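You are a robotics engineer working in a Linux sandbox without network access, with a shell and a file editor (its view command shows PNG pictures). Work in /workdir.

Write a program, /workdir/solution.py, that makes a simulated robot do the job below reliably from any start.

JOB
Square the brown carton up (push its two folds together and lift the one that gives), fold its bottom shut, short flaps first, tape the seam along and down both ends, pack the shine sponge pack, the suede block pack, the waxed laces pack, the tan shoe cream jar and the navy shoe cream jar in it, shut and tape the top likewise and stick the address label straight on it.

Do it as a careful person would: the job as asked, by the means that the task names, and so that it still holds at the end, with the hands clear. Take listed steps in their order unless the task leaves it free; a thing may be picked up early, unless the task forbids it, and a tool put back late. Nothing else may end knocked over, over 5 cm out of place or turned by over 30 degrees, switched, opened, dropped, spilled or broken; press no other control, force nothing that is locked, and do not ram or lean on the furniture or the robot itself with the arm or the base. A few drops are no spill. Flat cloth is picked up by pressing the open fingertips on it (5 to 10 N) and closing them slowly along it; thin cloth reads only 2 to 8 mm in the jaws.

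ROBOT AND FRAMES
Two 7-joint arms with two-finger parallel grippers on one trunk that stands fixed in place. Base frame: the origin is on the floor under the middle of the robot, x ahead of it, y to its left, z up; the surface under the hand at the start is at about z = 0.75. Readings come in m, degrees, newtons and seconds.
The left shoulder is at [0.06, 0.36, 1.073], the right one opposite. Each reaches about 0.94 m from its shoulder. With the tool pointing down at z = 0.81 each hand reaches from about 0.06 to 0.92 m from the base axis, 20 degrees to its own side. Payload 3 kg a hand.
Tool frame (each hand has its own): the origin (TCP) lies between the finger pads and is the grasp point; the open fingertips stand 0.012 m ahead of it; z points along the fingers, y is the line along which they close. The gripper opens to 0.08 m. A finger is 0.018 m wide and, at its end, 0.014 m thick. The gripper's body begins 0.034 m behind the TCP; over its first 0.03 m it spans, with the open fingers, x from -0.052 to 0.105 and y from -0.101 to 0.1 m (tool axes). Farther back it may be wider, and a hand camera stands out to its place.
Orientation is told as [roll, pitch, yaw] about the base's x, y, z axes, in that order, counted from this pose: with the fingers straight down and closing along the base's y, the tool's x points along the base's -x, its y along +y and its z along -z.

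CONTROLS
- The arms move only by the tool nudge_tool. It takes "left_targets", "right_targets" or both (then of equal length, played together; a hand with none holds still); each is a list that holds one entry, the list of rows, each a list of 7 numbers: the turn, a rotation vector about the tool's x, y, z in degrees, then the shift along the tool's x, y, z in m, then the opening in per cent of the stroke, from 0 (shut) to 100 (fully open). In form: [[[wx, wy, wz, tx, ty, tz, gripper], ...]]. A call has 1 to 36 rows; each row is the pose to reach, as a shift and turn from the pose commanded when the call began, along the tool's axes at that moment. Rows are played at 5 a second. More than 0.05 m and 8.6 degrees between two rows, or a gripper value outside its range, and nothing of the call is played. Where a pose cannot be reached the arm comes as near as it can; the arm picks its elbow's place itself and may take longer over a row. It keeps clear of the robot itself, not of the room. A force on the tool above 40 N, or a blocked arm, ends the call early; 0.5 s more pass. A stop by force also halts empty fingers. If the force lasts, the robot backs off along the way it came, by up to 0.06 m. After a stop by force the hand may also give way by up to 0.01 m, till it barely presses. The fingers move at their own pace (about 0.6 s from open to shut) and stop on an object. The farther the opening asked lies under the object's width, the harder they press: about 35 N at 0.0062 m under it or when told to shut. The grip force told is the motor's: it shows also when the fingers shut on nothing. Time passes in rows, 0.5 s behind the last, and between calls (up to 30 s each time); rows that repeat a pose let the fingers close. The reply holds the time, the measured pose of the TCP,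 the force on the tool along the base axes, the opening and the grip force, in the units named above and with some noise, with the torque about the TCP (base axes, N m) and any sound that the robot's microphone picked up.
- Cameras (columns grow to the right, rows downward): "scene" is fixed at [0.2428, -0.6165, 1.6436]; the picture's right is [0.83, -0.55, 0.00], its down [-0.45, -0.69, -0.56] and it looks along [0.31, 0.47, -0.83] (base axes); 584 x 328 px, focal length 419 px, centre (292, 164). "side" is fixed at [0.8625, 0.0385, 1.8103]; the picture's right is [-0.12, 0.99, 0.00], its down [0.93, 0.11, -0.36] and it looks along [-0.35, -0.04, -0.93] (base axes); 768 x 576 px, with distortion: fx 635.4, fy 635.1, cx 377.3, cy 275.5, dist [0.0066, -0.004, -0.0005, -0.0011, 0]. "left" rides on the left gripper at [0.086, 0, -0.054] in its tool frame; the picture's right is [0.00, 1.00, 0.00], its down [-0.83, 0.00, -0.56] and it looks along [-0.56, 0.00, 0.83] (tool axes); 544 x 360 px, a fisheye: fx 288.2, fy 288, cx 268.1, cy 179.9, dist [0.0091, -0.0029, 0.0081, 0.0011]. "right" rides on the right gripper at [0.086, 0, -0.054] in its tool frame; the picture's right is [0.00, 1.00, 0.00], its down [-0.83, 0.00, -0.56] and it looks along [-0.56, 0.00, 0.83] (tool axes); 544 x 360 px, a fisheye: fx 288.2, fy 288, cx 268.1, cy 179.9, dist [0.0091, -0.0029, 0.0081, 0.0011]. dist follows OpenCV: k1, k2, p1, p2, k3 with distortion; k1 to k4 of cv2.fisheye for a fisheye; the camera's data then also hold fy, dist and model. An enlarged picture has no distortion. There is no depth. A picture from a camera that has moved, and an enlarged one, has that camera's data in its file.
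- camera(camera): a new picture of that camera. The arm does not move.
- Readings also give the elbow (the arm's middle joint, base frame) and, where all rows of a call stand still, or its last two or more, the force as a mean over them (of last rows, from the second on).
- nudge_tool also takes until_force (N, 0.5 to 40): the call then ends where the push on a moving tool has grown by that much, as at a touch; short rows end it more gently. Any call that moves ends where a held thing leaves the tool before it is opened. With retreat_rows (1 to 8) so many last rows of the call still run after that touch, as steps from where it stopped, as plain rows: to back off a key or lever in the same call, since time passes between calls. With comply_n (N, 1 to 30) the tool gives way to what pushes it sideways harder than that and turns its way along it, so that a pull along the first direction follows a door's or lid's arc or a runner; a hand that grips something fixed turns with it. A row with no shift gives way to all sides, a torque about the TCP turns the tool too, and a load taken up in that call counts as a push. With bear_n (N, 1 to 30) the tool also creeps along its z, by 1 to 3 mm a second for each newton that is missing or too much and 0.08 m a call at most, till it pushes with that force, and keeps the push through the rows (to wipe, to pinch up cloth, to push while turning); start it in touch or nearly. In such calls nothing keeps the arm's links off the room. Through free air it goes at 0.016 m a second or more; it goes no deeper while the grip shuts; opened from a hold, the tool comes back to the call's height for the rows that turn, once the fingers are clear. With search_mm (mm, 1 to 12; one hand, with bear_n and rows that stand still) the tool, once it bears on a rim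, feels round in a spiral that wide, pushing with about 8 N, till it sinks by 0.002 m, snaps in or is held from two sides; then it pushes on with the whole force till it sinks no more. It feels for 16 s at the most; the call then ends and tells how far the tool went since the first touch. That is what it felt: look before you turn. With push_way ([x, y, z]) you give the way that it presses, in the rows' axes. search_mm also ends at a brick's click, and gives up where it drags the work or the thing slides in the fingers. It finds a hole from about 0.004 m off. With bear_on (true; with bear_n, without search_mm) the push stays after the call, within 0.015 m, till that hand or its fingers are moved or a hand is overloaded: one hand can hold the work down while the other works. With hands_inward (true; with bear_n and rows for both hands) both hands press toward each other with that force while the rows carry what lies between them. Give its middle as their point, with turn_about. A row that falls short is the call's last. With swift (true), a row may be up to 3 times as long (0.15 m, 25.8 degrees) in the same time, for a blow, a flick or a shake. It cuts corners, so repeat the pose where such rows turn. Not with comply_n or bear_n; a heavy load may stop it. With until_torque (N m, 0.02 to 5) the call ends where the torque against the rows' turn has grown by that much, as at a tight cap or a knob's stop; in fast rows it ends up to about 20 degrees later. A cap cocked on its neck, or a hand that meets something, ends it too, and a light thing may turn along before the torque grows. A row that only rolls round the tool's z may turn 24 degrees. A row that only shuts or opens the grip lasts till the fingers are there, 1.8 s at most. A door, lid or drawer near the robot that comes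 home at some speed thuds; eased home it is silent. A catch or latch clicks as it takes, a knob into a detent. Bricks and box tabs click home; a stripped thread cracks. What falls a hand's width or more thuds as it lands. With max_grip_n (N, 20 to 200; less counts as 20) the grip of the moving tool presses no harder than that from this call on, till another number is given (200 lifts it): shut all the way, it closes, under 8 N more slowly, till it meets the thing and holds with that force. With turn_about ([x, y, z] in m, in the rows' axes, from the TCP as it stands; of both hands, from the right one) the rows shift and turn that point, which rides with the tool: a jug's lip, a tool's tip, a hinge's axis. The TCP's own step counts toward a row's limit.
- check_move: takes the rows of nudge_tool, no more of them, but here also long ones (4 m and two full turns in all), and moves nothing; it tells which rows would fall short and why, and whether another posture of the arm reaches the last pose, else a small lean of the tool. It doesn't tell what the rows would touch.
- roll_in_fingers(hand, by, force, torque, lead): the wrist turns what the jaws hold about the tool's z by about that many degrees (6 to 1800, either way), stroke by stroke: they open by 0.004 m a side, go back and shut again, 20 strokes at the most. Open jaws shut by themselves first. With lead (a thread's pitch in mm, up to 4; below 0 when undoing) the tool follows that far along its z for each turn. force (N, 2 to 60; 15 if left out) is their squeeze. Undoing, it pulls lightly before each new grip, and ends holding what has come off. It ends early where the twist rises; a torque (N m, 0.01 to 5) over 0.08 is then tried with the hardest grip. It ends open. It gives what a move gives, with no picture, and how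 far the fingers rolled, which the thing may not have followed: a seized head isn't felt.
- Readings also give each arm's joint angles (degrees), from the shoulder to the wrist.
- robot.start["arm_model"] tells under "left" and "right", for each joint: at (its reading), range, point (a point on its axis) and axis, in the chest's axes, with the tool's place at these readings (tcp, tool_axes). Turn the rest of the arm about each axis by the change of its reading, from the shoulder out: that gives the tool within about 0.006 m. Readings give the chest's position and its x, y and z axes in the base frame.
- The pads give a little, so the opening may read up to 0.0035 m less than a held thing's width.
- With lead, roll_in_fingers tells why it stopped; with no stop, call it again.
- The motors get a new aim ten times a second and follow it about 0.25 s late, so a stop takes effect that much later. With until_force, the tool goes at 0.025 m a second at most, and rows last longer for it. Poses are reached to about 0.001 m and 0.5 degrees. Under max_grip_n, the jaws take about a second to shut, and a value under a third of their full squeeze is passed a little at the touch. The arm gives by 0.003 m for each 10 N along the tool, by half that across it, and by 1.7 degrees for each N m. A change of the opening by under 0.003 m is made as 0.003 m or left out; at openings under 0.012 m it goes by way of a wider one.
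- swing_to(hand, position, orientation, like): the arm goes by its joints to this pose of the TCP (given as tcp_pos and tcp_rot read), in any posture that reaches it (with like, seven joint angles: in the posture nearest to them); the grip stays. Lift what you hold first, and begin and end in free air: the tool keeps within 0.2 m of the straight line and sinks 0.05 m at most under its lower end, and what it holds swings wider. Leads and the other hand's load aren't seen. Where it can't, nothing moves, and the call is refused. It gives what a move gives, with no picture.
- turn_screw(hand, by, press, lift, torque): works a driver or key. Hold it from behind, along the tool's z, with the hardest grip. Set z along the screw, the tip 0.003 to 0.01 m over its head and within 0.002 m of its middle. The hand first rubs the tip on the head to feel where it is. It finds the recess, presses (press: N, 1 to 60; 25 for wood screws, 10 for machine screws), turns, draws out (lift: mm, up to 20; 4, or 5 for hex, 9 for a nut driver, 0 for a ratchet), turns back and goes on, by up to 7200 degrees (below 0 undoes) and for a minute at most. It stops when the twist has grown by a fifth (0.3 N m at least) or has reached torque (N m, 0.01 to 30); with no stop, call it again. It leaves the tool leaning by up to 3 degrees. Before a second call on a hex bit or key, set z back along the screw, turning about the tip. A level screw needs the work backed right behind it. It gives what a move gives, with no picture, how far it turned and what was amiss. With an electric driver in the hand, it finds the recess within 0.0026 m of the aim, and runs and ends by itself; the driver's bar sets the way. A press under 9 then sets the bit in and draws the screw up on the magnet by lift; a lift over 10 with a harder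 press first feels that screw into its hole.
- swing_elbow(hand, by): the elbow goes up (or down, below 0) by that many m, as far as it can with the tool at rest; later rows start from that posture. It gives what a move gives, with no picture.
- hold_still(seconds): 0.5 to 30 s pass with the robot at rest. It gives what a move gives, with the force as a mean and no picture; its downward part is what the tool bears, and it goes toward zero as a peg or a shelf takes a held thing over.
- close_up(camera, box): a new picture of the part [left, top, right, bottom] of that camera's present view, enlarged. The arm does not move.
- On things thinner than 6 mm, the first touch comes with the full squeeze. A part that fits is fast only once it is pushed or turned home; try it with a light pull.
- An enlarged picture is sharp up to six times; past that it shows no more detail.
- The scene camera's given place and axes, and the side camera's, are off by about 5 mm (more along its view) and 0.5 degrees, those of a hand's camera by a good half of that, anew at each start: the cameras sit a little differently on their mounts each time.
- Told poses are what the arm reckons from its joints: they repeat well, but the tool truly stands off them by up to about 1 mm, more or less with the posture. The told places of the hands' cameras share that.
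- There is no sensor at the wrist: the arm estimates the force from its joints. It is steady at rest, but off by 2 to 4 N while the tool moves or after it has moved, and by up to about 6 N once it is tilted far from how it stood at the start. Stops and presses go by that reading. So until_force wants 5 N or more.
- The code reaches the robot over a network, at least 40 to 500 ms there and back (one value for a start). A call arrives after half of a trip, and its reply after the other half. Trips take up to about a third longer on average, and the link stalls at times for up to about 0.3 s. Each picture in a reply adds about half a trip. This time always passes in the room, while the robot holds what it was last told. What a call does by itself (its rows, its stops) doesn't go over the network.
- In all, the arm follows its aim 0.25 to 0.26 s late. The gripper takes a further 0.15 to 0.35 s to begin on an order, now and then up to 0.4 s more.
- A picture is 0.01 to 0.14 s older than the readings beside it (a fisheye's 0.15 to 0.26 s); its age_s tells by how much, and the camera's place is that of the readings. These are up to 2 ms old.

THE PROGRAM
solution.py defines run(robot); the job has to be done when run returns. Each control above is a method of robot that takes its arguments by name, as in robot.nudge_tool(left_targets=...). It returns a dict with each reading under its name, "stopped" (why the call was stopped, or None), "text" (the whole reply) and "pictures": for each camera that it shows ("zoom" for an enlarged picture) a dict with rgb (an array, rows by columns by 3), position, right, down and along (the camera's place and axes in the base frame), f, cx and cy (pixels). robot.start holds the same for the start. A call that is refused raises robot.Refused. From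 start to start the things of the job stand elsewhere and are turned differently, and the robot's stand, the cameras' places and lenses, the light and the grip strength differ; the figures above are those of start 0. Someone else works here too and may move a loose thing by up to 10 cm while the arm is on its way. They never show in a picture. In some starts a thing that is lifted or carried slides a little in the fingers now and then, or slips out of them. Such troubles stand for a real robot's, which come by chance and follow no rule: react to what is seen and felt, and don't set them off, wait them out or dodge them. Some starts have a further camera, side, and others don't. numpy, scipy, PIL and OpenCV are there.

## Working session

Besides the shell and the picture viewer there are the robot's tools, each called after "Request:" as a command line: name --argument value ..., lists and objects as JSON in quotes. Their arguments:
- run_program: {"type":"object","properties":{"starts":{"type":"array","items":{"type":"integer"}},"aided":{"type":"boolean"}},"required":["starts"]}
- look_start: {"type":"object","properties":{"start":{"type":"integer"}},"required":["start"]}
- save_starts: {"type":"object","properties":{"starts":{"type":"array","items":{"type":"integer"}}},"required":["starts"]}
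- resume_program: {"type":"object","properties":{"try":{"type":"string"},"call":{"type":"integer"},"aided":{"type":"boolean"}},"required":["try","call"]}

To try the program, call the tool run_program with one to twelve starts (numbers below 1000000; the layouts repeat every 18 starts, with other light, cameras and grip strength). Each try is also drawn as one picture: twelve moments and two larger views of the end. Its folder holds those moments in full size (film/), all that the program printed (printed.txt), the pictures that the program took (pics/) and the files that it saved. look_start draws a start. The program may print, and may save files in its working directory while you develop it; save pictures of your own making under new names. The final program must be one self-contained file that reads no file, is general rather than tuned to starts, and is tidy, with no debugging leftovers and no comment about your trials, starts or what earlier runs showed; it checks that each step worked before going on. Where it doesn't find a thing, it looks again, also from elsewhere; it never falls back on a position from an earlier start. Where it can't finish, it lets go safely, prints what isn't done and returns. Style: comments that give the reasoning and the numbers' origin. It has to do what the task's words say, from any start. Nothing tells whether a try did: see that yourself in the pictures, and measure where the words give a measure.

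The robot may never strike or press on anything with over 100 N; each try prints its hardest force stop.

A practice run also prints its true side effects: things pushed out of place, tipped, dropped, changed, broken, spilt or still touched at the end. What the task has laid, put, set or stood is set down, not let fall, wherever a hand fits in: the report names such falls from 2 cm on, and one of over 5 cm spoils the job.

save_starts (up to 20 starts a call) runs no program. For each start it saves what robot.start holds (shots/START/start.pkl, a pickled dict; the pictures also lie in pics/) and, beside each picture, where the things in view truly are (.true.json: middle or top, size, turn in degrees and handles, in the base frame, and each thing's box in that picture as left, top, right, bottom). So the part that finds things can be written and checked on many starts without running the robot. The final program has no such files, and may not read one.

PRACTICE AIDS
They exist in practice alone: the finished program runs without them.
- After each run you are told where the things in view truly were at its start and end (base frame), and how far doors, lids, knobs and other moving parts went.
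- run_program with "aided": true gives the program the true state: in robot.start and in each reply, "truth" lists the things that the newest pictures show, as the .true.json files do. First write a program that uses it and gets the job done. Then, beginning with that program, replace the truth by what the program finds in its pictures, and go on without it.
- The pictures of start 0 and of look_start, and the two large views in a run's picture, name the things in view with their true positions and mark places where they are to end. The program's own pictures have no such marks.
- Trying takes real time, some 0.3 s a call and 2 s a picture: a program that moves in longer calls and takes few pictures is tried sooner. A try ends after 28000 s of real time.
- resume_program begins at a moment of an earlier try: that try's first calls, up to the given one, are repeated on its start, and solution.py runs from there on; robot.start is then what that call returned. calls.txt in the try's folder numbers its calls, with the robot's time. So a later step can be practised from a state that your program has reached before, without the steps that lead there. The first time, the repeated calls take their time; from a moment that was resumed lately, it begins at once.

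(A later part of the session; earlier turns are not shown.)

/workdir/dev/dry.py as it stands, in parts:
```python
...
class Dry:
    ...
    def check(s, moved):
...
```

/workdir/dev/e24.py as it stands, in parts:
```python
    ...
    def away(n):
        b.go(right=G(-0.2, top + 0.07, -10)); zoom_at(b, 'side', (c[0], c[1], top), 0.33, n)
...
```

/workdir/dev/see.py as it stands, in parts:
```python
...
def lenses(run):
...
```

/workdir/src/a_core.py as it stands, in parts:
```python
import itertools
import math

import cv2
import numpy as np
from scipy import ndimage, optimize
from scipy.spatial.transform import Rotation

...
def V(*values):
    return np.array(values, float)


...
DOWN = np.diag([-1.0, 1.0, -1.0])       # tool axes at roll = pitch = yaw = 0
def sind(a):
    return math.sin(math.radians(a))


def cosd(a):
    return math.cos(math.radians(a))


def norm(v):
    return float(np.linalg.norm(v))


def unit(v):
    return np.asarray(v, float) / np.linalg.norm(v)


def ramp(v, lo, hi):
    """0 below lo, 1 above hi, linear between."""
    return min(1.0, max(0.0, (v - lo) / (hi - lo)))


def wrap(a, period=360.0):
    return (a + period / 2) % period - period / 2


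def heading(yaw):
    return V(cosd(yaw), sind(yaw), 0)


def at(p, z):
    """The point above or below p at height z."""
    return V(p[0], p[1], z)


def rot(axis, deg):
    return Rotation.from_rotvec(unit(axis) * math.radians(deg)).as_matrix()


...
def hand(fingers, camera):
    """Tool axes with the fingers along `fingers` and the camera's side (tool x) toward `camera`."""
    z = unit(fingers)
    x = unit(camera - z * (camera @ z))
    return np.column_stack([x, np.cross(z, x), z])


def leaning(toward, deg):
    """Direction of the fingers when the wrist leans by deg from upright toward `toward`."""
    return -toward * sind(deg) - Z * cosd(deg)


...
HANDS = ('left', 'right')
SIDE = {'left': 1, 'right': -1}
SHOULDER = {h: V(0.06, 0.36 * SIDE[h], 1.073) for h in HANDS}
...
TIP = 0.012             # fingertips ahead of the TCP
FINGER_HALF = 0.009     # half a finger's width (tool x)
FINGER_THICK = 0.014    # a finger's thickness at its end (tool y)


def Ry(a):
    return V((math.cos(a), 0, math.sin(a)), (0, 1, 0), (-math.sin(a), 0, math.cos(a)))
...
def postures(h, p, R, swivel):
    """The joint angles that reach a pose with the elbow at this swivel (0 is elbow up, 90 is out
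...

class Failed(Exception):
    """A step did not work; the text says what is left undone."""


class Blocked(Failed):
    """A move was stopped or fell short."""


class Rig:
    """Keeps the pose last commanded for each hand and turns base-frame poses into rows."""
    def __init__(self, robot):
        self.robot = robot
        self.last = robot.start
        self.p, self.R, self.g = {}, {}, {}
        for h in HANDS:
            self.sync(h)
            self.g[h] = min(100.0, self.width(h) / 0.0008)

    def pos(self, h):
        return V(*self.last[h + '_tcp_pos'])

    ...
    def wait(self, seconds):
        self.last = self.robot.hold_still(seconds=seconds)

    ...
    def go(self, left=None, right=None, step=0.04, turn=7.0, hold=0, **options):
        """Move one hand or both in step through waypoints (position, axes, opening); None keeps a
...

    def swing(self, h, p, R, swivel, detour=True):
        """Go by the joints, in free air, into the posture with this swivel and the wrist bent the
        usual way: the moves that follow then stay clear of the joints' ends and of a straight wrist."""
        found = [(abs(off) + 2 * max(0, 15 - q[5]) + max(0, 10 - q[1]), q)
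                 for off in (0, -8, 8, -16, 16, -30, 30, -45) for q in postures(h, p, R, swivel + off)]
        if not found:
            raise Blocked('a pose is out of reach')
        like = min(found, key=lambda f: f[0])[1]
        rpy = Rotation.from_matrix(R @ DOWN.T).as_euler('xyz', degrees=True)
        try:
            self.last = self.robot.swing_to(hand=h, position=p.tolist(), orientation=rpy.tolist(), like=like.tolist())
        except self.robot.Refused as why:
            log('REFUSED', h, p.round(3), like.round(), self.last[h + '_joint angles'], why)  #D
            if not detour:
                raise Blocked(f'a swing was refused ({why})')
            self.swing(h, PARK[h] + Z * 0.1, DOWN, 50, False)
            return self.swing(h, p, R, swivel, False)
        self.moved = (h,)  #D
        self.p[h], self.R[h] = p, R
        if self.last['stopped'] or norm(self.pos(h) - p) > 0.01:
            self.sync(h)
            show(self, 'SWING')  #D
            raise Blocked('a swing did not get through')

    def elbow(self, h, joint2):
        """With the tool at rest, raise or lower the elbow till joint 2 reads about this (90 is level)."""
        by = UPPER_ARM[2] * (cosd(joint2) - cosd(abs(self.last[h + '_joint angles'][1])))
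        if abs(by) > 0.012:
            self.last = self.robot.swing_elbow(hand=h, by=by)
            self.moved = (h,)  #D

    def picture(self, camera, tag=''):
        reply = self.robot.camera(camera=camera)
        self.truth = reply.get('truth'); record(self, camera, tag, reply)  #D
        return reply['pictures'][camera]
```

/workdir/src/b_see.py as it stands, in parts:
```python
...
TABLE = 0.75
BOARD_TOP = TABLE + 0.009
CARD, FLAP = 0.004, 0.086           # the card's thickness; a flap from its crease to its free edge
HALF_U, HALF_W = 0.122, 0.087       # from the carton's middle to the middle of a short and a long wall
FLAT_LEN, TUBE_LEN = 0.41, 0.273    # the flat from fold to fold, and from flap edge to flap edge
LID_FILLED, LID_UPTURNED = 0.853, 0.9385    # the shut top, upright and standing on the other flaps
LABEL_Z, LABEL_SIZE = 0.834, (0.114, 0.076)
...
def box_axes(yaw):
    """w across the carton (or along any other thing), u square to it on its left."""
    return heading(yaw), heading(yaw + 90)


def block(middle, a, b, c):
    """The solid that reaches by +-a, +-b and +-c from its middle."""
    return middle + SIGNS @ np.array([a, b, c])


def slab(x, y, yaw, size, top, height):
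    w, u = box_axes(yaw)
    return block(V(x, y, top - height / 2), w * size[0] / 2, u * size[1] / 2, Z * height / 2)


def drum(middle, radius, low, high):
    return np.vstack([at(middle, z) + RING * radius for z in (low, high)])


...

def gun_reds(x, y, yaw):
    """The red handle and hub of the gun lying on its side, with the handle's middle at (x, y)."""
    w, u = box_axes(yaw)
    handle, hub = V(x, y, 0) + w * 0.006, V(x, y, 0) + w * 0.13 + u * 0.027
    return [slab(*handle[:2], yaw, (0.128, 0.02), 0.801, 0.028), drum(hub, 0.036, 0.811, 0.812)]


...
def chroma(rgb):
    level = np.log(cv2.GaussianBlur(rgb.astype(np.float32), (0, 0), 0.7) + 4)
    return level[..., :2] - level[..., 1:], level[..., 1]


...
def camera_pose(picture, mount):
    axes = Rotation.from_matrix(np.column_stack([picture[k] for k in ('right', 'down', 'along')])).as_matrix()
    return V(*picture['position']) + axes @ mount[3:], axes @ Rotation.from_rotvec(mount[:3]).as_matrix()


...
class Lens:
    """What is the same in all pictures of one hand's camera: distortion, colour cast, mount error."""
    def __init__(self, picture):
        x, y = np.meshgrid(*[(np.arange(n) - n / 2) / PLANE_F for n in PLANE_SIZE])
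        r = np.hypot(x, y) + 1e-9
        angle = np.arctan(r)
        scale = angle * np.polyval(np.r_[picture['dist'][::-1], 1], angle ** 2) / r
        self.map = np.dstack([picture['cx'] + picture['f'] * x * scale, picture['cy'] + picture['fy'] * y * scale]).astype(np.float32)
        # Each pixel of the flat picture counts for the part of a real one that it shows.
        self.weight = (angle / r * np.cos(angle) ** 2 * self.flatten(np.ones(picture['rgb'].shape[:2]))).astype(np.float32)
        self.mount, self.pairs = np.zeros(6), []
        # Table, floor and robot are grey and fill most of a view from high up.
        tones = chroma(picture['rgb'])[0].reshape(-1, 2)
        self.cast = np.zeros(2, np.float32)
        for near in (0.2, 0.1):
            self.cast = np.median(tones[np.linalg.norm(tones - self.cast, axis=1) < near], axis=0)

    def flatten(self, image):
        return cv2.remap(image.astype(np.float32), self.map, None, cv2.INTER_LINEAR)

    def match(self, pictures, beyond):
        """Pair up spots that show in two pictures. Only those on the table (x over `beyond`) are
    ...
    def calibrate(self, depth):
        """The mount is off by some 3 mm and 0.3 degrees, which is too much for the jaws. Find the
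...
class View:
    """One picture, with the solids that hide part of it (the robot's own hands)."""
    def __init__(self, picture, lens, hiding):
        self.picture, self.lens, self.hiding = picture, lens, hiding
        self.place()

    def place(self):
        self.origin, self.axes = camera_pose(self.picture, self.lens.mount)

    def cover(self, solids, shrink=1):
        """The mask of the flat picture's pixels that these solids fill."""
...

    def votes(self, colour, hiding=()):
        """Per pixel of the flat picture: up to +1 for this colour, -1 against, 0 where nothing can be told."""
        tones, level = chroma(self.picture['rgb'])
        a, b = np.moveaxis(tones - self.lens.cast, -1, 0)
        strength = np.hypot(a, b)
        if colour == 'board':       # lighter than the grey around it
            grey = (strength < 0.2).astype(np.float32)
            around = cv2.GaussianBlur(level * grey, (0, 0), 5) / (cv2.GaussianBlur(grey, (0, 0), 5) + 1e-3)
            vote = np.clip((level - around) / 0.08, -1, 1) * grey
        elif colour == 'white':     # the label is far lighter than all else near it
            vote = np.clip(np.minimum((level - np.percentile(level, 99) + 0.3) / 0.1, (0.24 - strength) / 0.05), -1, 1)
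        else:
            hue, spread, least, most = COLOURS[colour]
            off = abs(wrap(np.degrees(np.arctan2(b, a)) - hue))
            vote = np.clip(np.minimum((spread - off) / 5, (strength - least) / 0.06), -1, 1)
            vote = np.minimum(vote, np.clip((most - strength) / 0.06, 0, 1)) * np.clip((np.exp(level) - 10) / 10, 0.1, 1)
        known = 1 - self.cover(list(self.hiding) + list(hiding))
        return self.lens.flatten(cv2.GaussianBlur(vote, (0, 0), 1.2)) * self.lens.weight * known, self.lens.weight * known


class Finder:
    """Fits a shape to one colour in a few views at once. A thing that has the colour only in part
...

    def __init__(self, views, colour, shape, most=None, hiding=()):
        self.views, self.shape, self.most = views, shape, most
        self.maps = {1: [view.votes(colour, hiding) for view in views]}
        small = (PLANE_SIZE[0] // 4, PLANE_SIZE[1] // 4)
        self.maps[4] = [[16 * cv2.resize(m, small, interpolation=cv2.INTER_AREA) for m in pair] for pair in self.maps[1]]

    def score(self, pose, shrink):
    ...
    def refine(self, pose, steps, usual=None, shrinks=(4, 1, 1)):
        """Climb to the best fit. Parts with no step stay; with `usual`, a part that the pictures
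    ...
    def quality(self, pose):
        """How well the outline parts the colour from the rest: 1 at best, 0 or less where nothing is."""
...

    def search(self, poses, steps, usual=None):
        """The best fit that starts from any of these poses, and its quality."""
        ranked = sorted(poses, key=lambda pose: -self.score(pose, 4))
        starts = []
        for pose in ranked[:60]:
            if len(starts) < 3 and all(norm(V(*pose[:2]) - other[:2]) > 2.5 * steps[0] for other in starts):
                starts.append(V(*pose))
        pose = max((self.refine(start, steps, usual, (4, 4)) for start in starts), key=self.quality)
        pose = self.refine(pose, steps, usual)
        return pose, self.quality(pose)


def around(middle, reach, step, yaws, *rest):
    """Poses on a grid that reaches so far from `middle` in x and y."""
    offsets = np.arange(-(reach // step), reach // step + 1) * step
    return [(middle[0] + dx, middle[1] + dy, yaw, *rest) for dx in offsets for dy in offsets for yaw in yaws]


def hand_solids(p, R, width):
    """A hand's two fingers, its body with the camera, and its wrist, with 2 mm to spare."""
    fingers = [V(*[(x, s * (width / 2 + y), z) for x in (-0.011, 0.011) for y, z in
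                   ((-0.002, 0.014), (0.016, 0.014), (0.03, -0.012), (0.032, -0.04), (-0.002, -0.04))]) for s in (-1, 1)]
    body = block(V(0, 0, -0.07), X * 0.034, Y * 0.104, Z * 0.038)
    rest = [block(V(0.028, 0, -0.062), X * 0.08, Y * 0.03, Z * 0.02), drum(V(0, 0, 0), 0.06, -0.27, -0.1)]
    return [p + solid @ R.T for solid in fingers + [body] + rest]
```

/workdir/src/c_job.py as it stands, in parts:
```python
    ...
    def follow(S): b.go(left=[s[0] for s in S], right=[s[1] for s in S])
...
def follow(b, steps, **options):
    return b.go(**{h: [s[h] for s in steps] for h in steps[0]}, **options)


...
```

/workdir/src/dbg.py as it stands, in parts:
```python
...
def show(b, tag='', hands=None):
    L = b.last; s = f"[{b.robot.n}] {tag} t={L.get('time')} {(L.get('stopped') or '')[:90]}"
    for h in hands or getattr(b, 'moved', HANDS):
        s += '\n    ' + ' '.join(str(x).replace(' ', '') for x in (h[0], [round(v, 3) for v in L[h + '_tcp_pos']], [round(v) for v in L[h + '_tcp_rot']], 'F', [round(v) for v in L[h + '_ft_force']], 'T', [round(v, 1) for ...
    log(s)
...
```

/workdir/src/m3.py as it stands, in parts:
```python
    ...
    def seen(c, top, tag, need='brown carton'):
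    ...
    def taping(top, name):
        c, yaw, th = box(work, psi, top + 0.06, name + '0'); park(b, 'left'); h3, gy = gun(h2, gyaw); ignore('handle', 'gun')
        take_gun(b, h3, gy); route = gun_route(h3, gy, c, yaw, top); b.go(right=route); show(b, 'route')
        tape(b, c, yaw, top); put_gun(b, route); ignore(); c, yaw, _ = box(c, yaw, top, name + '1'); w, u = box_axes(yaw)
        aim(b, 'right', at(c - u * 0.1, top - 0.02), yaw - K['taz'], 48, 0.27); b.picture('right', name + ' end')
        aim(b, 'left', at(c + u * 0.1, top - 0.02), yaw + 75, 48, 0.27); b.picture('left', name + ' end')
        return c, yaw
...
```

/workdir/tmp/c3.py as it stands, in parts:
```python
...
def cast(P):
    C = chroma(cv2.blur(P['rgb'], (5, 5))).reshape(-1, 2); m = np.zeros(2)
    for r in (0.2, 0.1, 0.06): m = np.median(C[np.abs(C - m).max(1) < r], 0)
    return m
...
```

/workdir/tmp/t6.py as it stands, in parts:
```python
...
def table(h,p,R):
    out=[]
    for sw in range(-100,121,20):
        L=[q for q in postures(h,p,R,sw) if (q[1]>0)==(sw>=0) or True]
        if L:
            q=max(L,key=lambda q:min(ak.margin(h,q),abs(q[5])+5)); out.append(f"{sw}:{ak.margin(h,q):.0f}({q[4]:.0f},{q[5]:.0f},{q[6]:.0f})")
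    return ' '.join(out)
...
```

```bash
cd /workdir; mkdir -p dev/old && cp src/* dev/old/ && rm src/m?.py src/c_job.py src/dbg.py && mv src/t_truth.py dev/t_truth.py
python3 - <<'E'
s=open('/workdir/src/a_core.py').read()
s='\n'.join(l for l in s.split('\n') if not l.rstrip().endswith('#D'))
s=s.replace('''import itertools
import math

import cv2
import numpy as np
from scipy import ndimage, optimize
''','''"""Make up a carton, pack the order in it, tape it shut and label it.

The flat carton is opened on its side, stood on its head, squared, shut and taped. Then it is turned
over, packed, shut, taped and labelled. All things are found with the two hand cameras. The robot
looks before each step, once more from just above the work, and again afterwards; a step that did
not take is repeated from what is seen then.
"""
import itertools
import math
from functools import partial
from typing import NamedTuple

import cv2
import numpy as np
from scipy import optimize
''')
s=s.replace('''FINGER_THICK = 0.014    # a finger's thickness at its end (tool y)
''','''FINGER_THICK = 0.014    # a finger's thickness at its end (tool y)
PER_CENT = 0.0008       # of the gripper's stroke
PARK = {h: V(0.55, 0.42 * SIDE[h], 1.13) for h in HANDS}    # out to its side, over everything
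''')
s=s.replace("self.width(h) / 0.0008","self.width(h) / PER_CENT")
s=s.replace('''class Failed(Exception):
    """A step did not work; the text says what is left undone."""


class Blocked(Failed):
    """A move was stopped or fell short."""
''','''class Failed(Exception):
    """A step did not work; the text says why."""


class Moved(Failed):
    """A thing is no longer where it was seen."""
''').replace('Blocked(','Failed(')
s=s.replace("""                raise Failed(f'a swing was refused ({why})')""","""                raise Failed(f'a swing was refused ({why})') from why""")
s=s.replace('''    def swing(self, h, p, R, swivel, detour=True):''','''    def follow(self, steps, **options):
        """As go, through a list of {hand: waypoint}."""
        return self.go(**{h: [step[h] for step in steps] for h in steps[0]}, **options)

    def swing(self, h, p, R, swivel, detour=True):''')
a=s.index('    def picture(self')
s=s[:a].rstrip()+'''

    def swing_both(self, poses, swivel):
        for h in HANDS:
            self.swing(h, *poses[h][:2], swivel)

    def park(self, h):
        if norm(self.p[h] - PARK[h]) > 0.01:
            self.swing(h, PARK[h], DOWN, 55)

    def reach(self, h, p, R=None):
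        """The last bit of the way to a thing, guarded. 10 N is well over the force reading's error."""
        if self.go(**{h: (p, R)}, step=0.01, until_force=10):
            raise Failed('the fingers met something on their way')

    def holds(self, h, width):
        """The pads give by up to 0.0035 m, but shut on nothing the jaws read under 0.001."""
        return max(0.0015, width - 0.005) < self.width(h) < width + 0.004

    def expect(self, h, width, what):
        if not self.holds(h, width):
            raise Failed(f'{what} is not in the jaws')

    def set_down(self, *hands):
        """Lower whatever hangs in these hands till it stands."""
        drop = min(self.p[h][2] for h in hands) - TABLE - 0.04
        self.go(**{h: (self.p[h] - Z * drop,) for h in hands}, step=0.005, until_force=8)

    def release(self):
        self.go(**{h: (None, None, min(100, (self.width(h) + 0.02) / PER_CENT)) for h in HANDS}, hold=3)

    def rise(self, h):
        """Back out along the fingers, then up over the highest flap."""
        back = self.p[h] - self.R[h][:, 2] * 0.05
        if self.p[h][2] < 1.08:
            self.go(**{h: [(back,), (at(back, max(back[2], 1.08)),)]}, step=0.02)
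'''
open('/workdir/src/a_core.py','w').write(s)

s=open('/workdir/src/b_see.py').read()
s=s.replace('''        # Table, floor and robot are grey and fill most of a view from high up.''','''        # Table, floor and robot are grey and fill most of a view from high up: that gives the cast.''')
s=s.replace('''    def votes(self, colour, hiding=()):''','''    def strength(self, solid):
        """How strong the colour is where this solid shows; nan if it does not."""
        shown = self.cover([solid]) * self.known > 0
        strength = self.lens.flatten(np.linalg.norm(chroma(self.picture['rgb'])[0] - self.lens.cast, axis=-1))
        return np.median(strength[shown]) if shown.sum() > 30 else np.nan

    def votes(self, colour):''')
s=s.replace('''        known = 1 - self.cover(list(self.hiding) + list(hiding))
        return self.lens.flatten(cv2.GaussianBlur(vote, (0, 0), 1.2)) * self.lens.weight * known, self.lens.weight * known''','''        return self.lens.flatten(cv2.GaussianBlur(vote, (0, 0), 1.2)) * self.known, self.known''')
s=s.replace('''        self.place()

    def place(self):
        self.origin, self.axes = camera_pose(self.picture, self.lens.mount)
''','''        self.origin, self.axes = camera_pose(picture, lens.mount)
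        self.known = lens.weight * (1 - self.cover(hiding))

    def anew(self):
        """The same picture after its lens was calibrated."""
        return View(self.picture, self.lens, self.hiding)
''')
s=s.replace('''most=None, hiding=()):''','''most=None):''').replace("view.votes(colour, hiding)","view.votes(colour)")
s=s.replace('''    def search(self, poses, steps, usual=None):
        """The best fit that starts from any of these poses, and its quality."""''','''    def search(self, poses, steps):
        """The best fit that starts from any of these poses."""''')
s=s.replace('''        pose = max((self.refine(start, steps, usual, (4, 4)) for start in starts), key=self.quality)
        pose = self.refine(pose, steps, usual)
        return pose, self.quality(pose)
''','''        return self.refine(max((self.refine(start, steps, None, (4, 4)) for start in starts), key=self.quality), steps)
''')
a=s.index('def around('); b=s.index('def hand_solids')
s=s[:a]+s[b:]
# the hand's solids belong with the other shapes
a=s.index('def hand_solids'); hs=s[a:].rstrip()+'\n\n\n'; s=s[:a].rstrip()+'\n'
a=s.index('# ----', s.index('def gun_reds'))
kinds='''class Kind(NamedTuple):
    """A sort of thing. Its pose is (x, y, yaw) and whatever else its shape takes."""
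    name: str
    colour: str
    shape: object
    top: float              # height of its top
    steps: tuple            # for each part of the pose, a step that the fit can bridge; 0 if it is fixed
    turn: float             # how far its yaw is sought round the expected one
    looks: tuple            # where it is looked at from, then from where if it was not found
    most: object = None     # see Finder
    size: tuple = None      # length, width and height of goods


# A viewpoint: the hand, how far left of the thing it aims, the camera's azimuth from the thing, its
# angle off the vertical and its distance. The carton is seen from two sides that are 100 degrees apart.
BOTH_HANDS = ((('left', 0, 128, 36, 0.46), ('right', 0, -128, 36, 0.46)),
              (('left', 0.17, 165, 22, 0.5), ('right', -0.17, -165, 22, 0.5)))
ONE_HAND = {h: (((h, 0, 180, 30, 0.28),), ((h, 0, 180, 5, 0.4),), ((h, 0, 90 * SIDE[h], 28, 0.4),)) for h in HANDS}


def board(name, h, size):
    def shape(x, y, yaw, scale):
        return [slab(x, y, yaw, V(*size) * scale, BOARD_TOP, 0.001)]
    return Kind(name, 'board', shape, BOARD_TOP, (0.008, 0.008, 3, 0.02), 12, ONE_HAND[h], size=size)


def standing(lid):
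    return Kind('the carton', 'card', partial(standing_tube, lid), lid, (0.015, 0.015, 6, 5, 0, 0, 0, 0), 18, BOTH_HANDS)


def label_at(z, looks):
    def shape(x, y, yaw):
        return [slab(x, y, yaw, LABEL_SIZE, z, 0)]
    return Kind('the address label', 'white', shape, z, (0.008, 0.008, 6), 12, looks)


def good(name, colour, size, foot=BOARD_TOP):
    """A pack, or a jar if it is as long as wide. Only a jar's lid is sure to have its colour all round."""
    top = foot + size[2]

    def pack(x, y, yaw):
        return [slab(x, y, yaw, size, top, size[2])]

    def jar(low, x, y, yaw):
        return [drum(V(x, y, 0), size[0] / 2, low, top)]

    if size[0] > size[1]:
        return Kind(name, colour, pack, top, (0.007, 0.007, 15), 90, ONE_HAND['left'], None, size)
    return Kind(name, colour, partial(jar, top - 0.012), top, (0.007, 0.007, 0), 0, ONE_HAND['left'], partial(jar, foot), size)


BOARDS = {'left': board('the board with the order', 'left', (0.225, 0.23)),
          'right': board('the board with the tools', 'right', (0.36, 0.28))}
LYING = Kind('the carton', 'card', lying_tube, TABLE + 0.08, (0.02, 0.02, 8, 6), 16, BOTH_HANDS)
UPTURNED, UPRIGHT = standing(LID_UPTURNED), standing(LID_FILLED)
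GUN = Kind('the tape gun', 'red', gun_reds, 0.8, (0.008, 0.008, 5), 20, ONE_HAND['right'])
LABEL_FED, LABEL_LAID = label_at(LABEL_Z, ONE_HAND['right']), label_at(LID_FILLED + 0.002, BOTH_HANDS)
GOODS = (good('the shine sponge pack', 'red', (0.1, 0.048, 0.036)),
         good('the suede block pack', 'yellow', (0.07, 0.04, 0.026)),
         good('the waxed laces pack', 'green', (0.09, 0.03, 0.022)),
         good('the tan shoe cream jar', 'tan', (0.049, 0.049, 0.04)),
         good('the navy shoe cream jar', 'navy', (0.049, 0.049, 0.04)))


'''
s=s[:a]+hs+kinds+s[a:]
s+='''

class Seen:
    """A thing as it was seen: c is its place, w and u are its axes."""

    def __init__(self, kind, finder, pose):
        self.kind, self.finder, self.pose, self.top = kind, finder, pose, kind.top
        self.c, self.yaw, self.rest = at(pose, 0), pose[2], pose[3:]
        self.w, self.u = box_axes(self.yaw)
        self.quality = finder.quality(pose)

    def __bool__(self):
        """A true outline fits with 0.6 to 0.8, less under glare or in shade."""
        return bool(self.quality > 0.4)


def fit(kind, views, guess, reach, turn=None):
    """The best fit of a thing within `reach` of the guessed pose."""
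    finder, turn = Finder(views, kind.colour, kind.shape, kind.most), turn or kind.turn
    step = 2 * kind.steps[0]
    offsets = np.arange(-(reach // step), reach // step + 1) * step
    yaws = np.linspace(-turn, turn, 2 * math.ceil(turn / (3 * kind.steps[2])) + 1) if kind.steps[2] else [0]
    poses = [(guess[0] + dx, guess[1] + dy, guess[2] + yaw, *guess[3:]) for dx in offsets for dy in offsets for yaw in yaws]
    pose = finder.search(poses, kind.steps)
    if kind in (UPTURNED, UPRIGHT):
        # Try each flap in each of its states. One that the outline does not show keeps the
        # expected state: 300 pixels are a third of the least that a flap adds when it does show.
        for i in range(4, 8):
            pose[i] = max((guess[i], -45, 0, 50, 90), key=lambda angle: 300 * (angle == guess[i])
                          + finder.score(np.r_[pose[:i], angle, pose[i + 1:]], 1))
        pose = finder.refine(pose, (0.004, 0.004, 2, 3, 8, 8, 8, 8), np.r_[[np.nan] * 3, pose[3:]])
    return Seen(kind, finder, pose)


class Eyes:
    """Takes the hand cameras to where they see well, and finds things with them."""

    CAMERA_AT, CAMERA_TILT = V(0.086, 0, -0.054), 34        # in the tool frame

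    def __init__(self, rig):
        self.rig, self.lenses = rig, {}

    def view(self, h):
        rig = self.rig
        picture = rig.robot.camera(camera=h)['pictures'][h]
        if h not in self.lenses:
            self.lenses[h] = Lens(picture)
        hiding = [solid for k in HANDS for solid in hand_solids(rig.pos(k), rig.axes(k), rig.width(k))[:3 if k == h else 5]]
        return View(picture, self.lenses[h], hiding)

    def aim(self, target, h, aside, azimuth, down, far):
        """Go to a viewpoint or, if it is out of reach, to one more toward the shoulder."""
        target = target + Y * aside
        home = math.degrees(math.atan2(*(SHOULDER[h] - target)[1::-1]))
        for nearer in (0, 0.1, 0.2, 0.35, 0.5, 1):
            side, tilt = heading(azimuth + wrap(home - azimuth) * nearer), down + max(0, 40 - down) * nearer
            R = hand(leaning(side, tilt - self.CAMERA_TILT), side)
            p = target + (side * sind(tilt) + Z * cosd(tilt)) * far - R @ self.CAMERA_AT
            if any(True for _ in postures(h, p, R, 45)):
                break
        self.rig.swing(h, p, R, 45)

    def look(self, target, viewpoints):
        """The hand that is nearer to the work clears off first."""
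        for viewpoint in sorted(viewpoints, key=lambda viewpoint: norm(self.rig.p[viewpoint[0]] - target)):
            self.aim(target, *viewpoint)
        return [self.view(viewpoint[0]) for viewpoint in viewpoints]

    def find(self, *guesses, reach=0.13):
        """Find a thing that should be as one of the guesses (kind, pose) says; `reach` allows for its
        being moved by 0.1 m. If it is not there, look from elsewhere and seek it farther off."""
        kind, guess = guesses[0]
        flaps_up = 0.02 * (kind in (UPTURNED, UPRIGHT))
        views = []
        for count, viewpoints in enumerate(kind.looks, 1):
            views += self.look(at(guess, kind.top + flaps_up), viewpoints)
            fits = [fit(k, views, pose, reach + 0.08 * (count - 1), min(90, k.turn * count)) for k, pose in guesses]
            best = max(fits, key=lambda seen: seen.quality)
            if best:
                return best
        raise Failed(f'{kind.name} was not found')

    def confirm(self, seen, *hands):
        """A last look from where the hands are. Returns the thing as seen from there. An unmoved thing
        fits within 0.005 m of where it was."""
        kind = seen.kind
        finder = Finder([self.view(h) for h in hands], kind.colour, kind.shape, kind.most)
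        steps = np.r_[0.008, 0.008, min(3, kind.steps[2]), np.zeros(len(seen.rest))]
        now = Seen(kind, finder, finder.refine(seen.pose, steps))
        if norm(now.c - seen.c) > 0.01 or abs(now.yaw - seen.yaw) > 5 or now.quality < 0.1:
            raise Moved(f'{kind.name} has moved')
        return now


def tape_shows(box, views, ends):
    """Tape is a stronger brown than card, by 0.25 to 0.8. Compare spots along the seam, and 0.02 m
    down the given ends, with the card on both sides of them."""
    spots = [(at(box.c + box.u * along, box.top), box.u * 0.02, Z) for along in (-0.09, -0.03, 0.03, 0.09)]
    spots += [(at(box.c + s * box.u * (HALF_U + CARD / 2), box.top - 0.022), Z * 0.012, s * box.u) for s in ends]

    def contrast(view, middle, half):
        left, on, right = (view.strength(block(middle + box.w * across, half, box.w * 0.01, 0 * Z)) for across in (-0.05, 0, 0.05))
        return on - (left + right) / 2

    return all(any(unit(view.origin - middle) @ facing > 0.2 and contrast(view, middle, half) > 0.2 for view in views)
               for middle, half, facing in spots)
'''
open('/workdir/src/b_see.py','w').write(s)
E
cat > src/c_moves.py <<'E'


# ---------------------------------------------------------------------------------------------
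# From the flat to a square tube that stands on its head
# ---------------------------------------------------------------------------------------------

def slide_flat(rig, eyes, flat, to):
    """Press the shut fingertips of both hands on the flat and drag it to `to`, square to the robot."""
    lean = 15 * ramp(flat.c[0], 0.62, 0.72)         # far out, the wrists lean back to reach
    low = TABLE + 0.014 + TIP + FINGER_THICK * sind(lean)

    def poses(c, yaw, z):
        w, u = box_axes(yaw)
        return {h: (at(c + w * 0.08 + u * along, z), hand(leaning(-w, lean), SIDE[h] * u), 0)
                for h, along in zip(HANDS, (0.045, -0.17))}

    rig.swing_both(poses(flat.c, flat.yaw, TABLE + 0.2), 50)
    rig.go(**poses(flat.c, flat.yaw, low + 0.05), hold=2)
    eyes.confirm(flat, *HANDS)
    rig.go(**poses(flat.c, flat.yaw, low + 0.001), step=0.015)
    rig.go(left=(), right=(), hold=8, bear_n=8)
    rig.go(**{h: (at(p, rig.p[h][2]), R) for h, (p, R, _) in poses(to, 0, low).items()}, step=0.008, turn=2, bear_n=8)
    rig.go(**{h: (rig.p[h] + Z * 0.12,) for h in HANDS})


def open_flat(rig, eyes, flat, x_end):
    """The left fingertips stand against the left fold and the right ones push the right fold, which
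    gives: it rises on an arc whose radius is the short wall (0.17 m), and they lift it along that."""
    x, y_fold = flat.c[0], flat.c[1] + 0.12
    R = {h: hand(-Z, SIDE[h] * Y) for h in HANDS}

    def poses(skew, x, squeeze, under, shift):
        """squeeze: how far the right tips aim into the fold; under: how far they lie below it;
        shift: how far the carton has come to the right."""
        # The left wall rises toward the left hand, which leans away from it and steps up off the table.
        tip = V(x, y_fold + 0.006 - shift, TABLE + 0.002 + 0.009 * ramp(skew, 50, 62))
        leant = rot(X, -8 * ramp(skew, 48, 58) - 12 * ramp(skew, 62, 74)) @ R['left']
        corner = at(tip, TABLE + CARD)
        if skew > 40:       # then the wall rests on the fingertip or on the gripper's back
            wall = Y * sind(skew) + Z * cosd(skew)
            gap = max((corner + wall * CARD - q) @ wall for q in (tip, tip + leant @ V(-0.043, 0, -0.052)))
            corner -= Y * gap / sind(skew)
        else:
            corner -= Y * CARD * skew / 40
        fold = corner - Y * (0.24 + 0.17 * cosd(skew) + CARD * sind(skew)) + Z * (0.17 * sind(skew) - CARD * cosd(skew))
        push = fold + Y * (squeeze - under * math.tan(math.radians(max(0, skew - 90)))) - Z * under
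        push[2] = max(push[2], TABLE + 0.0095 + (0.002 * (skew - 2) if skew < 6 else 0))
        edge = V(-FINGER_HALF, 0, TIP)
        return {'left': (tip - leant @ edge, leant), 'right': (push - R['right'] @ edge, R['right'])}

    # 0.006 m outside the folds; the right tips stay over the edge of the board beside them.
    beside = {'left': V(x, y_fold + FINGER_HALF + 0.006, TABLE + 0.002 + TIP),
              'right': V(x, y_fold - FLAT_LEN - FINGER_HALF - 0.006, TABLE + 0.0095 + TIP)}
    rig.swing_both({h: (beside[h] + Z * 0.2, R[h]) for h in HANDS}, 55)
    rig.go(**{h: (beside[h] + Z * 0.05, R[h], 60) for h in HANDS}, hold=1)
    eyes.confirm(flat, *HANDS)
    rig.go(**{h: (beside[h],) for h in HANDS}, step=0.015)
    rig.go(right=(beside['right'] + Y * 0.012,), step=0.004)
    # First by friction alone, just so far that the fold stays ajar.
    rig.go(**poses(2, x, 0.0127, 0.002, 0), step=0.002, hold=1)
    rig.follow([poses(a, x, 0.0127 * (1 - ramp(a, 10, 55)), 0.002, 0) for a in np.r_[2.7:6:0.7, 6:30:1.6, 30:54:2]])
    rig.wait(2)
    rig.follow([poses(a, x, 0, 0.002, 0) for a in np.arange(50, 13, -4)])
    # Then with the tips under the fold, past square, and held there so that the creases set. On the
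    # way the tube comes to the right, for the left hand's lean, and out to where it will be picked up.
    rig.go(right=[(beside['right'] + Z * 0.025,), (beside['right'] + Z * 0.002,)], step=0.01)
    rig.follow([poses(a, x + (x_end - x) * ramp(a, 60, 95), 0.01 * ramp(a, 7, 12) * (1 - ramp(a, 12, 55)),
                      0.014 + 0.008 * ramp(a, 70, 90), min(0.11, 0.17 * (1 - cosd(a))) * ramp(a, 30, 45))
                for a in np.r_[8:16:1, 16:40:2, 40:106.1:1.5]])
    rig.wait(6)
    rig.follow([poses(a, x_end, 0, 0.022, 0.11) for a in np.arange(106, 44, -3)])
    rig.go(left=[(rig.p['left'] + Z * 0.02,), (rig.p['left'] + V(0, 0.02, 0.25),)],
           right=[(rig.p['right'] + V(0, -0.01, 0.03),), (rig.p['right'] + V(0, -0.02, 0.15),)])


def stand_up(rig, eyes, tube, to):
    """With level fingers, pinch the upper long flap at the near end, which is the carton's bottom.
    Lift the tube, let it come to hang and stand it under `to`."""
    skew = tube.rest[0]
    edge = at(tube.c - tube.w * TUBE_LEN / 2 + tube.u * (0.055 - 0.17 * cosd(skew)), TABLE + 0.006 + 0.17 * sind(skew))
    grip = edge + tube.w * 0.027
    level = hand(heading(-15 * ramp(-edge[1], 0.1, 0.22)), -Y)      # near its own shoulder the arm needs a slant
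    hanging, R = rot(Y, 90) @ level, rot(Z, tube.yaw) @ level
    rig.park('left')
    rig.swing('right', at(grip + tube.w * 0.08, 1.08), hanging, 40)
    eyes.confirm(tube, 'right')
    rig.go(right=[(grip - tube.w * 0.04 + Z * 0.1, R, 70), (grip - tube.w * 0.052,)])
    rig.go(right=(grip,), step=0.02)
    rig.go(right=(grip, R, 0), hold=3)
    rig.expect('right', CARD, 'the flap')
    try:
        rig.go(right=(grip + Z * 0.1,), step=0.015, hold=2)
        rig.go(right=(at(to, TABLE + 0.31), rot(Y, 100) @ level), turn=4, hold=3)     # 10 degrees more for the flap's bend
        rig.go(right=(at(to, TABLE + TUBE_LEN - 0.027), hanging), step=0.008, hold=3)
    except Failed:
        if rig.holds('right', CARD):
            rig.set_down('right')
        raise
    rig.go(right=[(None, None, 40)] * 4 + [(rig.p['right'] + Z * 0.12,)], step=0.02)


def flap_grips(c, yaw, skew, z, opening=None):
    """Both hands upright over the middles of the short flaps."""
    w, u = box_axes(yaw)
    return {h: (at(c, z) + SIDE[h] * u * HALF_U, hand(-Z, u * cosd(skew) - w * sind(skew)), opening) for h in HANDS}


def carry_open(rig, eyes, box, to, to_yaw, square_at=None):
    """Pinch both short flaps and slide the carton to its place. With square_at, a place with room
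    around it, shear it there first: from 48 degrees past square, its creases spring back to square."""
    c, yaw, skew, z = box.c, box.yaw, box.rest[0], box.top + 0.058
    rig.swing_both(flap_grips(c, yaw, skew, z + 0.12), 45)
    rig.go(**flap_grips(c, yaw, skew, z + 0.06, 50), hold=1)
    eyes.confirm(box, *HANDS)
    rig.go(**flap_grips(c, yaw, skew, z), step=0.02)
    rig.go(**flap_grips(c, yaw, skew, z, 0), hold=3)
    for h in HANDS:
        rig.expect(h, CARD, 'a short flap')
    lifted = z + 0.002          # takes the weight off, so that it slides without leaning
    if square_at is not None:
        past = 138 if skew < 90 else 90 - 2 * (skew - 90)
        rig.follow([flap_grips(c + (square_at - c) * ramp(k, 0, 0.4), yaw * (1 - k), skew + (past - skew) * k, lifted)
                    for k in np.linspace(0, 1, 22)[1:]])
        rig.wait(5)
        rig.follow([flap_grips(square_at, 0, a, lifted) for a in np.linspace(past, 90, 11)[1:]])
        c, yaw = square_at, 0
    rig.follow([flap_grips(c + (to - c) * k, yaw + (to_yaw - yaw) * k, 90, lifted) for k in np.linspace(0, 1, 15)]
               + [flap_grips(to, to_yaw, 90, z)])
    rig.follow([flap_grips(to, to_yaw, 90, z, 50)] * 3 + [flap_grips(to, to_yaw, 90, z + 0.1)], step=0.02)


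# ---------------------------------------------------------------------------------------------
# Flaps. Both hands work opposite each other, so that the light carton does not slide away.
# ---------------------------------------------------------------------------------------------

def fold_short(rig, eyes, box):
    """The inner finger of each open hand pushes a short flap in and then under level, and holds it
    there till the crease has set so far that it comes back to level only."""
    crease = box.top - 0.0065
    R = {'left': hand(-Z, box.w), 'right': hand(leaning(-box.w, 16 * ramp(box.c[0], 0.6, 0.66)), -box.w)}

    def poses(inset, up):
        """Of that finger's tip from the crease; its back is 0.054 m from the TCP."""
        return {h: (at(box.c + SIDE[h] * box.u * (HALF_U - inset + 0.054), crease + up) - R[h][:, 2] * TIP, R[h], 100) for h in HANDS}

    def along(way, **options):
        rig.follow([poses(*point) for point in way], **options)

    rig.swing_both(poses(-0.02, 0.14), 45)
    along([(-0.02, 0.11)], hold=2)
    eyes.confirm(box, *HANDS)
    along([(-0.02, 0.05)], step=0.02)       # any lower, and the gripper's body would land on the flap
    along([(-0.004, 0.05), (0.012, 0.048), (0.026, 0.036), (0.036, 0.018), (0.038, 0.0)], step=0.004)
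    along([(0.038, -0.024), (0.036, -0.028), (0.032, -0.031)], step=0.003)
    rig.wait(5)
    along([(0.038, -0.02), (0.038, 0.04)], step=0.008)
    along([(0.0, 0.13)])


def on_long_flap(box, side, angle, out, lean, inside=False):
    """An open hand with its fingertips on the far (+1) or near (-1) flap, `out` from the crease,
    while that is turned in by `angle`."""
    outward = side * box.w
    R = hand(leaning(outward, lean), outward)
    along = Z * cosd(angle) - outward * sind(angle)
    face = (outward * cosd(angle) + Z * sind(angle)) * (-1 if inside else 1)
    touch = at(box.c + outward * HALF_W, box.top - CARD / 2) + along * out + face * CARD / 2
    lead = R @ V(FINGER_HALF if inside else -FINGER_HALF, 0, TIP)
    if (angle < -lean) != inside:       # the flap's free edge meets the side of the fingers
        return touch + (along + R[:, 2]) * (FLAP - out) - lead, R, 100
    corner = min((R @ V(k * FINGER_HALF, 0, TIP) for k in (-1, 1)), key=lambda v: v @ face)
    return touch - lead + face * ((lead - corner) @ face), R, 100


def fold_long(rig, eyes, box):
    """Push both long flaps level and hold them. They spring back half way, which is enough for taping."""
    start, lean = -15, {'left': 0, 'right': 30}
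    splay = max(0, start - box.rest[1] + 3)         # the near flap may hang outward; it then catches up

    def poses(angle, off=0.0, up=0.0):
        found = {}
        for h, a in (('left', angle), ('right', angle - splay * (1 - ramp(angle, start, 45)))):
            # The tips creep toward the crease, and the hands are staggered, so that they pass each other.
            p, R, opening = on_long_flap(box, SIDE[h], a, 0.064 - 0.004 * ramp(a, -30, 0) - 0.014 * ramp(a, 30, 80), lean[h])
            found[h] = p + Z * up + SIDE[h] * (box.u * 0.035 + box.w * off), R, opening
        return found

    rig.swing_both(poses(start, 0.035, 0.13), 45)
    eyes.confirm(box, *HANDS)
    rig.go(**poses(start, 0.035), step=0.02)
    rig.go(**poses(start), step=0.007)
    rig.follow([poses(angle) for angle in np.linspace(start, 90, 27)])
    rig.wait(4)
    rig.go(**{h: (rig.p[h] + SIDE[h] * box.w * 0.03 + Z * 0.1,) for h in HANDS}, step=0.01)


def splay_near_flap(rig, eyes, box):
    """The gripper's body only gets deep enough into the carton with the near flap bent out of its way.
    The right hand holds the carton by a short flap meanwhile."""
    def pushing(angle, up=0.0):
        p, R, opening = on_long_flap(box, -1, angle, 0.058, 28, inside=True)
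        return p + Z * up + box.u * (0.05 + 0.05 * ramp(up, 0.06, 0.13)), R, opening

    grip, R, _ = flap_grips(box.c + box.w * 0.03, box.yaw, 90, box.top + 0.06)['right']
    rig.swing('right', grip + Z * 0.12, R, 45)
    rig.swing('left', *pushing(0, 0.13)[:2], 60)
    rig.go(right=(grip + Z * 0.06, R, 50), hold=1)
    eyes.confirm(box, 'right')
    rig.go(right=(grip,), step=0.02)
    rig.go(right=(grip, R, 0), hold=3)
    rig.expect('right', CARD, 'a short flap')
    rig.go(left=[pushing(10, 0.06), pushing(10)], step=0.02)
    rig.go(left=[pushing(angle) for angle in range(5, -86, -5)])
    rig.wait(3)
    rig.go(left=[pushing(-60), pushing(-35), pushing(-25, 0.06), pushing(-60, 0.17)], step=0.02)
    rig.go(right=[(grip, R, 50)] * 3 + [(grip + Z * 0.12,)], step=0.02)


# ---------------------------------------------------------------------------------------------
# The shut carton is too wide for the jaws, so it is clamped between the fingertips of both hands
# ---------------------------------------------------------------------------------------------

def carry_shut(rig, eyes, box, to):
    """Slide it to `to` and turn it square to the robot."""
    def poses(c, yaw, gap, up):
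        u = box_axes(yaw)[1]
        out = HALF_U + CARD / 2 + FINGER_HALF + gap
        return {h: (at(c + SIDE[h] * u * out, box.top + up), hand(-Z, SIDE[h] * u), 100) for h in HANDS}

    c, yaw, clamp = box.c, box.yaw, -0.002          # about 7 N
    rig.swing_both(poses(c, yaw, 0.015, 0.13), 50)
    eyes.confirm(box, *HANDS)
    rig.follow([poses(c, yaw, 0.015, 0.05), poses(c, yaw, 0.015, -0.022)], step=0.02)
    rig.go(**poses(c, yaw, clamp, -0.022), step=0.004, hold=1)
    rig.follow([poses(c + (to - c) * k, yaw * (1 - k), clamp, -0.018) for k in np.linspace(0, 1, 20)] + [poses(to, 0, clamp, -0.022)])
    rig.follow([poses(to, 0, 0.02, -0.022), poses(to, 0, 0.03, 0.12)], step=0.015)


def turn_over(rig, eyes, box):
    """Clamp the end walls, lift the carton and roll both wrists half a turn about its long axis."""
    def poses(roll, tilt, z, gap):
        """tilt: of the fingers from level; z: where they touch."""
        found = {}
        for h in HANDS:
            camera, inward = rot(box.u, roll) @ -Z, -SIDE[h] * box.u
            R = hand(inward * cosd(tilt) + camera * sind(tilt), camera)
            touch = at(box.c, z) - inward * (HALF_U + CARD / 2 + gap + FINGER_HALF * abs(sind(tilt)))
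            found[h] = touch - R[:, 2] * TIP, R, 100
        return found

    # 0.09 m from the taped face is near its middle of mass. At `high` its corners (0.13 m out) clear
    # the table and the wrists clear the things beside it; lower down the wrists have to stay raised.
    before, after, high = box.top - 0.09, TABLE + 0.09, 0.96
    clamp = -0.007          # about 11 N, so that it does not pivot on the fingertips
    stages = np.linspace(0, 1, 8)[1:]
    rig.swing_both(poses(0, 47, before + 0.16, 0.03), 40)
    eyes.confirm(box, *HANDS)
    rig.follow([poses(0, 47, before + 0.03, 0.02), poses(0, 47, before, 0.012)], step=0.02)
    rig.go(**poses(0, 47, before, clamp), step=0.004, hold=1)
    try:
        rig.go(**poses(0, 47, before + 0.04, clamp), step=0.01)
        rig.follow([poses(0, 47 - 37 * k, before + 0.04 + (high - before - 0.04) * k, clamp) for k in stages])
        rig.follow([poses(roll, 10 * cosd(roll), high, clamp) for roll in range(6, 181, 6)])
        rig.follow([poses(180, -10 - 16 * k, high + (after + 0.02 - high) * k, clamp) for k in stages])
        rig.go(**poses(180, -26, after, clamp), step=0.004, hold=1)
    except Failed:
        rig.set_down(*HANDS)
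        raise
    rig.follow([poses(180, -26, after + 0.002, 0.012), poses(180, -26, after + 0.06, 0.03),
                poses(180, -60, after + 0.2, 0.08)], step=0.02)


# ---------------------------------------------------------------------------------------------
# The tape gun
# ---------------------------------------------------------------------------------------------

HANDLE, ROLLER = 0.022, 0.014           # the handle's width and the roller's radius
# The handle is held 0.042 m ahead of its middle, as near to the heavy roll as the hand gets, with
# the fingers slanting by 27 degrees so that the camera clears the roll. In the axes of the gun as it
# lies (ahead, left, up), these are the TCP from the roller's middle and the tool's axes.
GUN_GRIP, GUN_HAND = V(-0.191, 0.031, 0), hand(X * sind(27) - Z * cosd(27), X)


def shift_gun(rig, eyes, gun, by):
    """Slide the gun to its left, held lightly by the top of its handle with an upright hand."""
    grip, R = at(gun.c + gun.w * 0.042, 0.809), hand(-Z, -gun.w)
    rig.swing('right', grip + Z * 0.2, R, 50)
    rig.go(right=(grip + Z * 0.08, R, 55), hold=1)
    eyes.confirm(gun, 'right')
    rig.reach('right', grip)
    rig.go(right=(grip, R, 0), hold=3)
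    rig.expect('right', HANDLE, 'the tape gun')
    rig.go(right=(grip + gun.u * by,), step=0.007)
    rig.go(right=[(None, None, 45)] * 3 + [(grip + gun.u * by + Z * 0.2,)])


def take_gun(rig, eyes, gun):
    """Shut the jaws on the handle. Returns the gun as seen from there."""
    def grip():
        return at(gun.c + gun.w * 0.042, 0.791), rot(Z, gun.yaw) @ GUN_HAND

    p, R = grip()
    rig.swing('right', p + Z * 0.2, R, 76)      # elbow out: the posture from which all of the seam is reached
    rig.go(right=(p + Z * 0.07, R, 45), hold=1)
    gun = eyes.confirm(gun, 'right')
    rig.reach('right', *grip())
    rig.go(right=(None, None, 0), hold=4)
    rig.expect('right', HANDLE, 'the tape gun')


def gun_slip(view, then, p, R):
    """How far the gun has slid along its handle and tipped about the jaws between two pictures. The
    first was taken with the tool at p, R; the camera rides with the tool, so the second is fitted
    as if it were taken from there too."""
    lying = R @ GUN_HAND.T

    def shape(slide, tip):
        return [p + (solid - V(0.042 - slide, 0, 0.791)) @ (lying @ rot(Y, tip)).T for solid in gun_reds(0, 0, 0)]

    views = then, View(dict(then.picture, rgb=view.picture['rgb']), then.lens, then.hiding)
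    before, after = (Finder([v], 'red', shape).refine((0, 0), (0.005, 4)) for v in views)
    return after - before


def gun_pose(box, along, up, lean):
    """The tool's pose for the roller's middle over the seam. The gun points down and travels toward
    +u, with its handle leaning that way by `lean`."""
    ahead, side = leaning(box.u, lean), np.cross(Z, box.u)
    axes = np.column_stack([ahead, np.cross(side, ahead), side])
    return at(box.c + box.u * along, box.top + up) + axes @ GUN_GRIP, axes @ GUN_HAND


def run_tape(rig, eyes, box):
    """Roll the tape on: up the right end wall, along the seam and down the left end wall, where the
    gun's steep lean brings the blade to cut it. The left hand holds the flaps down ahead of the roller."""
    end, ROUND, TAIL = HALF_U + CARD / 2, 0.003, 0.06       # ROUND: the radius of the carton's edges

    def pressed(along, up, facing, lean):
        """The roller pressed on with 8 N where the card faces so many degrees from up toward the travel.
        The arm gives 0.0003 m per N, and the gun 0.0013 more across the line from the jaws to the roller."""
        normal, travel = box.u * sind(facing) + Z * cosd(facing), box.u * cosd(facing) - Z * sind(facing)
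        force = 8 * (normal - 0.25 * travel)
        along, up = V(along, up) + V(sind(facing), cosd(facing)) * (ROLLER + ROUND)
        p, R = gun_pose(box, along, up, lean)
        soft = unit(np.cross(box.w, at(box.c + box.u * along, box.top + up) - normal * ROUND - p))
        return p - 0.0003 * force - 0.0013 * soft * (soft @ force), R

    # The open left hand comes down astride the seam, one finger on each flap.
    hold, R = at(box.c + box.u * 0.07, box.top), hand(leaning(box.u, 25), box.u)
    rig.swing('left', hold + Z * 0.18 + box.u * 0.03, R, 45)
    rig.go(left=(hold + Z * 0.09, R, 100), hold=1)
    eyes.confirm(box, 'left')
    rig.go(left=(hold + Z * 0.022,), step=0.008)
    rig.go(left=(hold + Z * 0.008,), step=0.002, hold=2)
    # The elbow is kept level throughout; left alone it would drift till a joint runs out.
    rig.elbow('right', 88)
    rig.go(right=gun_pose(box, -end - ROLLER - 0.015, -TAIL, -10), step=0.02)
    rig.go(right=pressed(ROUND - end, -TAIL, -90, -10), step=0.004, hold=2)
    rig.go(right=pressed(ROUND - end, -ROUND, -90, -10), step=0.004)
    rig.go(right=[pressed(ROUND - end, -ROUND, facing, 5 + facing / 6) for facing in range(-80, 1, 10)])
    rig.elbow('right', 86)
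    rig.go(right=pressed(-0.03, -ROUND, 0, 5), step=0.005)
    rig.elbow('right', 86)
    # The tape holds the flaps now. The left hand makes way, and holds the carton by its far edge.
    rig.go(left=(hold + Z * 0.06 + box.u * 0.01,), step=0.015)
    hold, R = at(box.c + box.w * 0.074, box.top), hand(leaning(box.w, 25), box.w)
    rig.go(left=[(hold + Z * 0.08 + box.u * 0.06 + box.w * 0.03, R), (hold + Z * 0.03,)])
    rig.go(left=(hold + Z * 0.008,), step=0.004, hold=2)
    rig.go(right=[pressed(along, -ROUND, 0, 5 + 35 * ramp(along, -0.03, end)) for along in np.linspace(-0.025, end - ROUND, 30)])
    rig.go(right=[gun_pose(box, end + 0.013, 0.013, 44), gun_pose(box, end + 0.021, 0.002, 50),
                  gun_pose(box, end + 0.021, -0.014, 54)], step=0.005, turn=3)
    rig.go(right=gun_pose(box, end + ROLLER - 0.011, -0.013, 54), step=0.003, hold=1)
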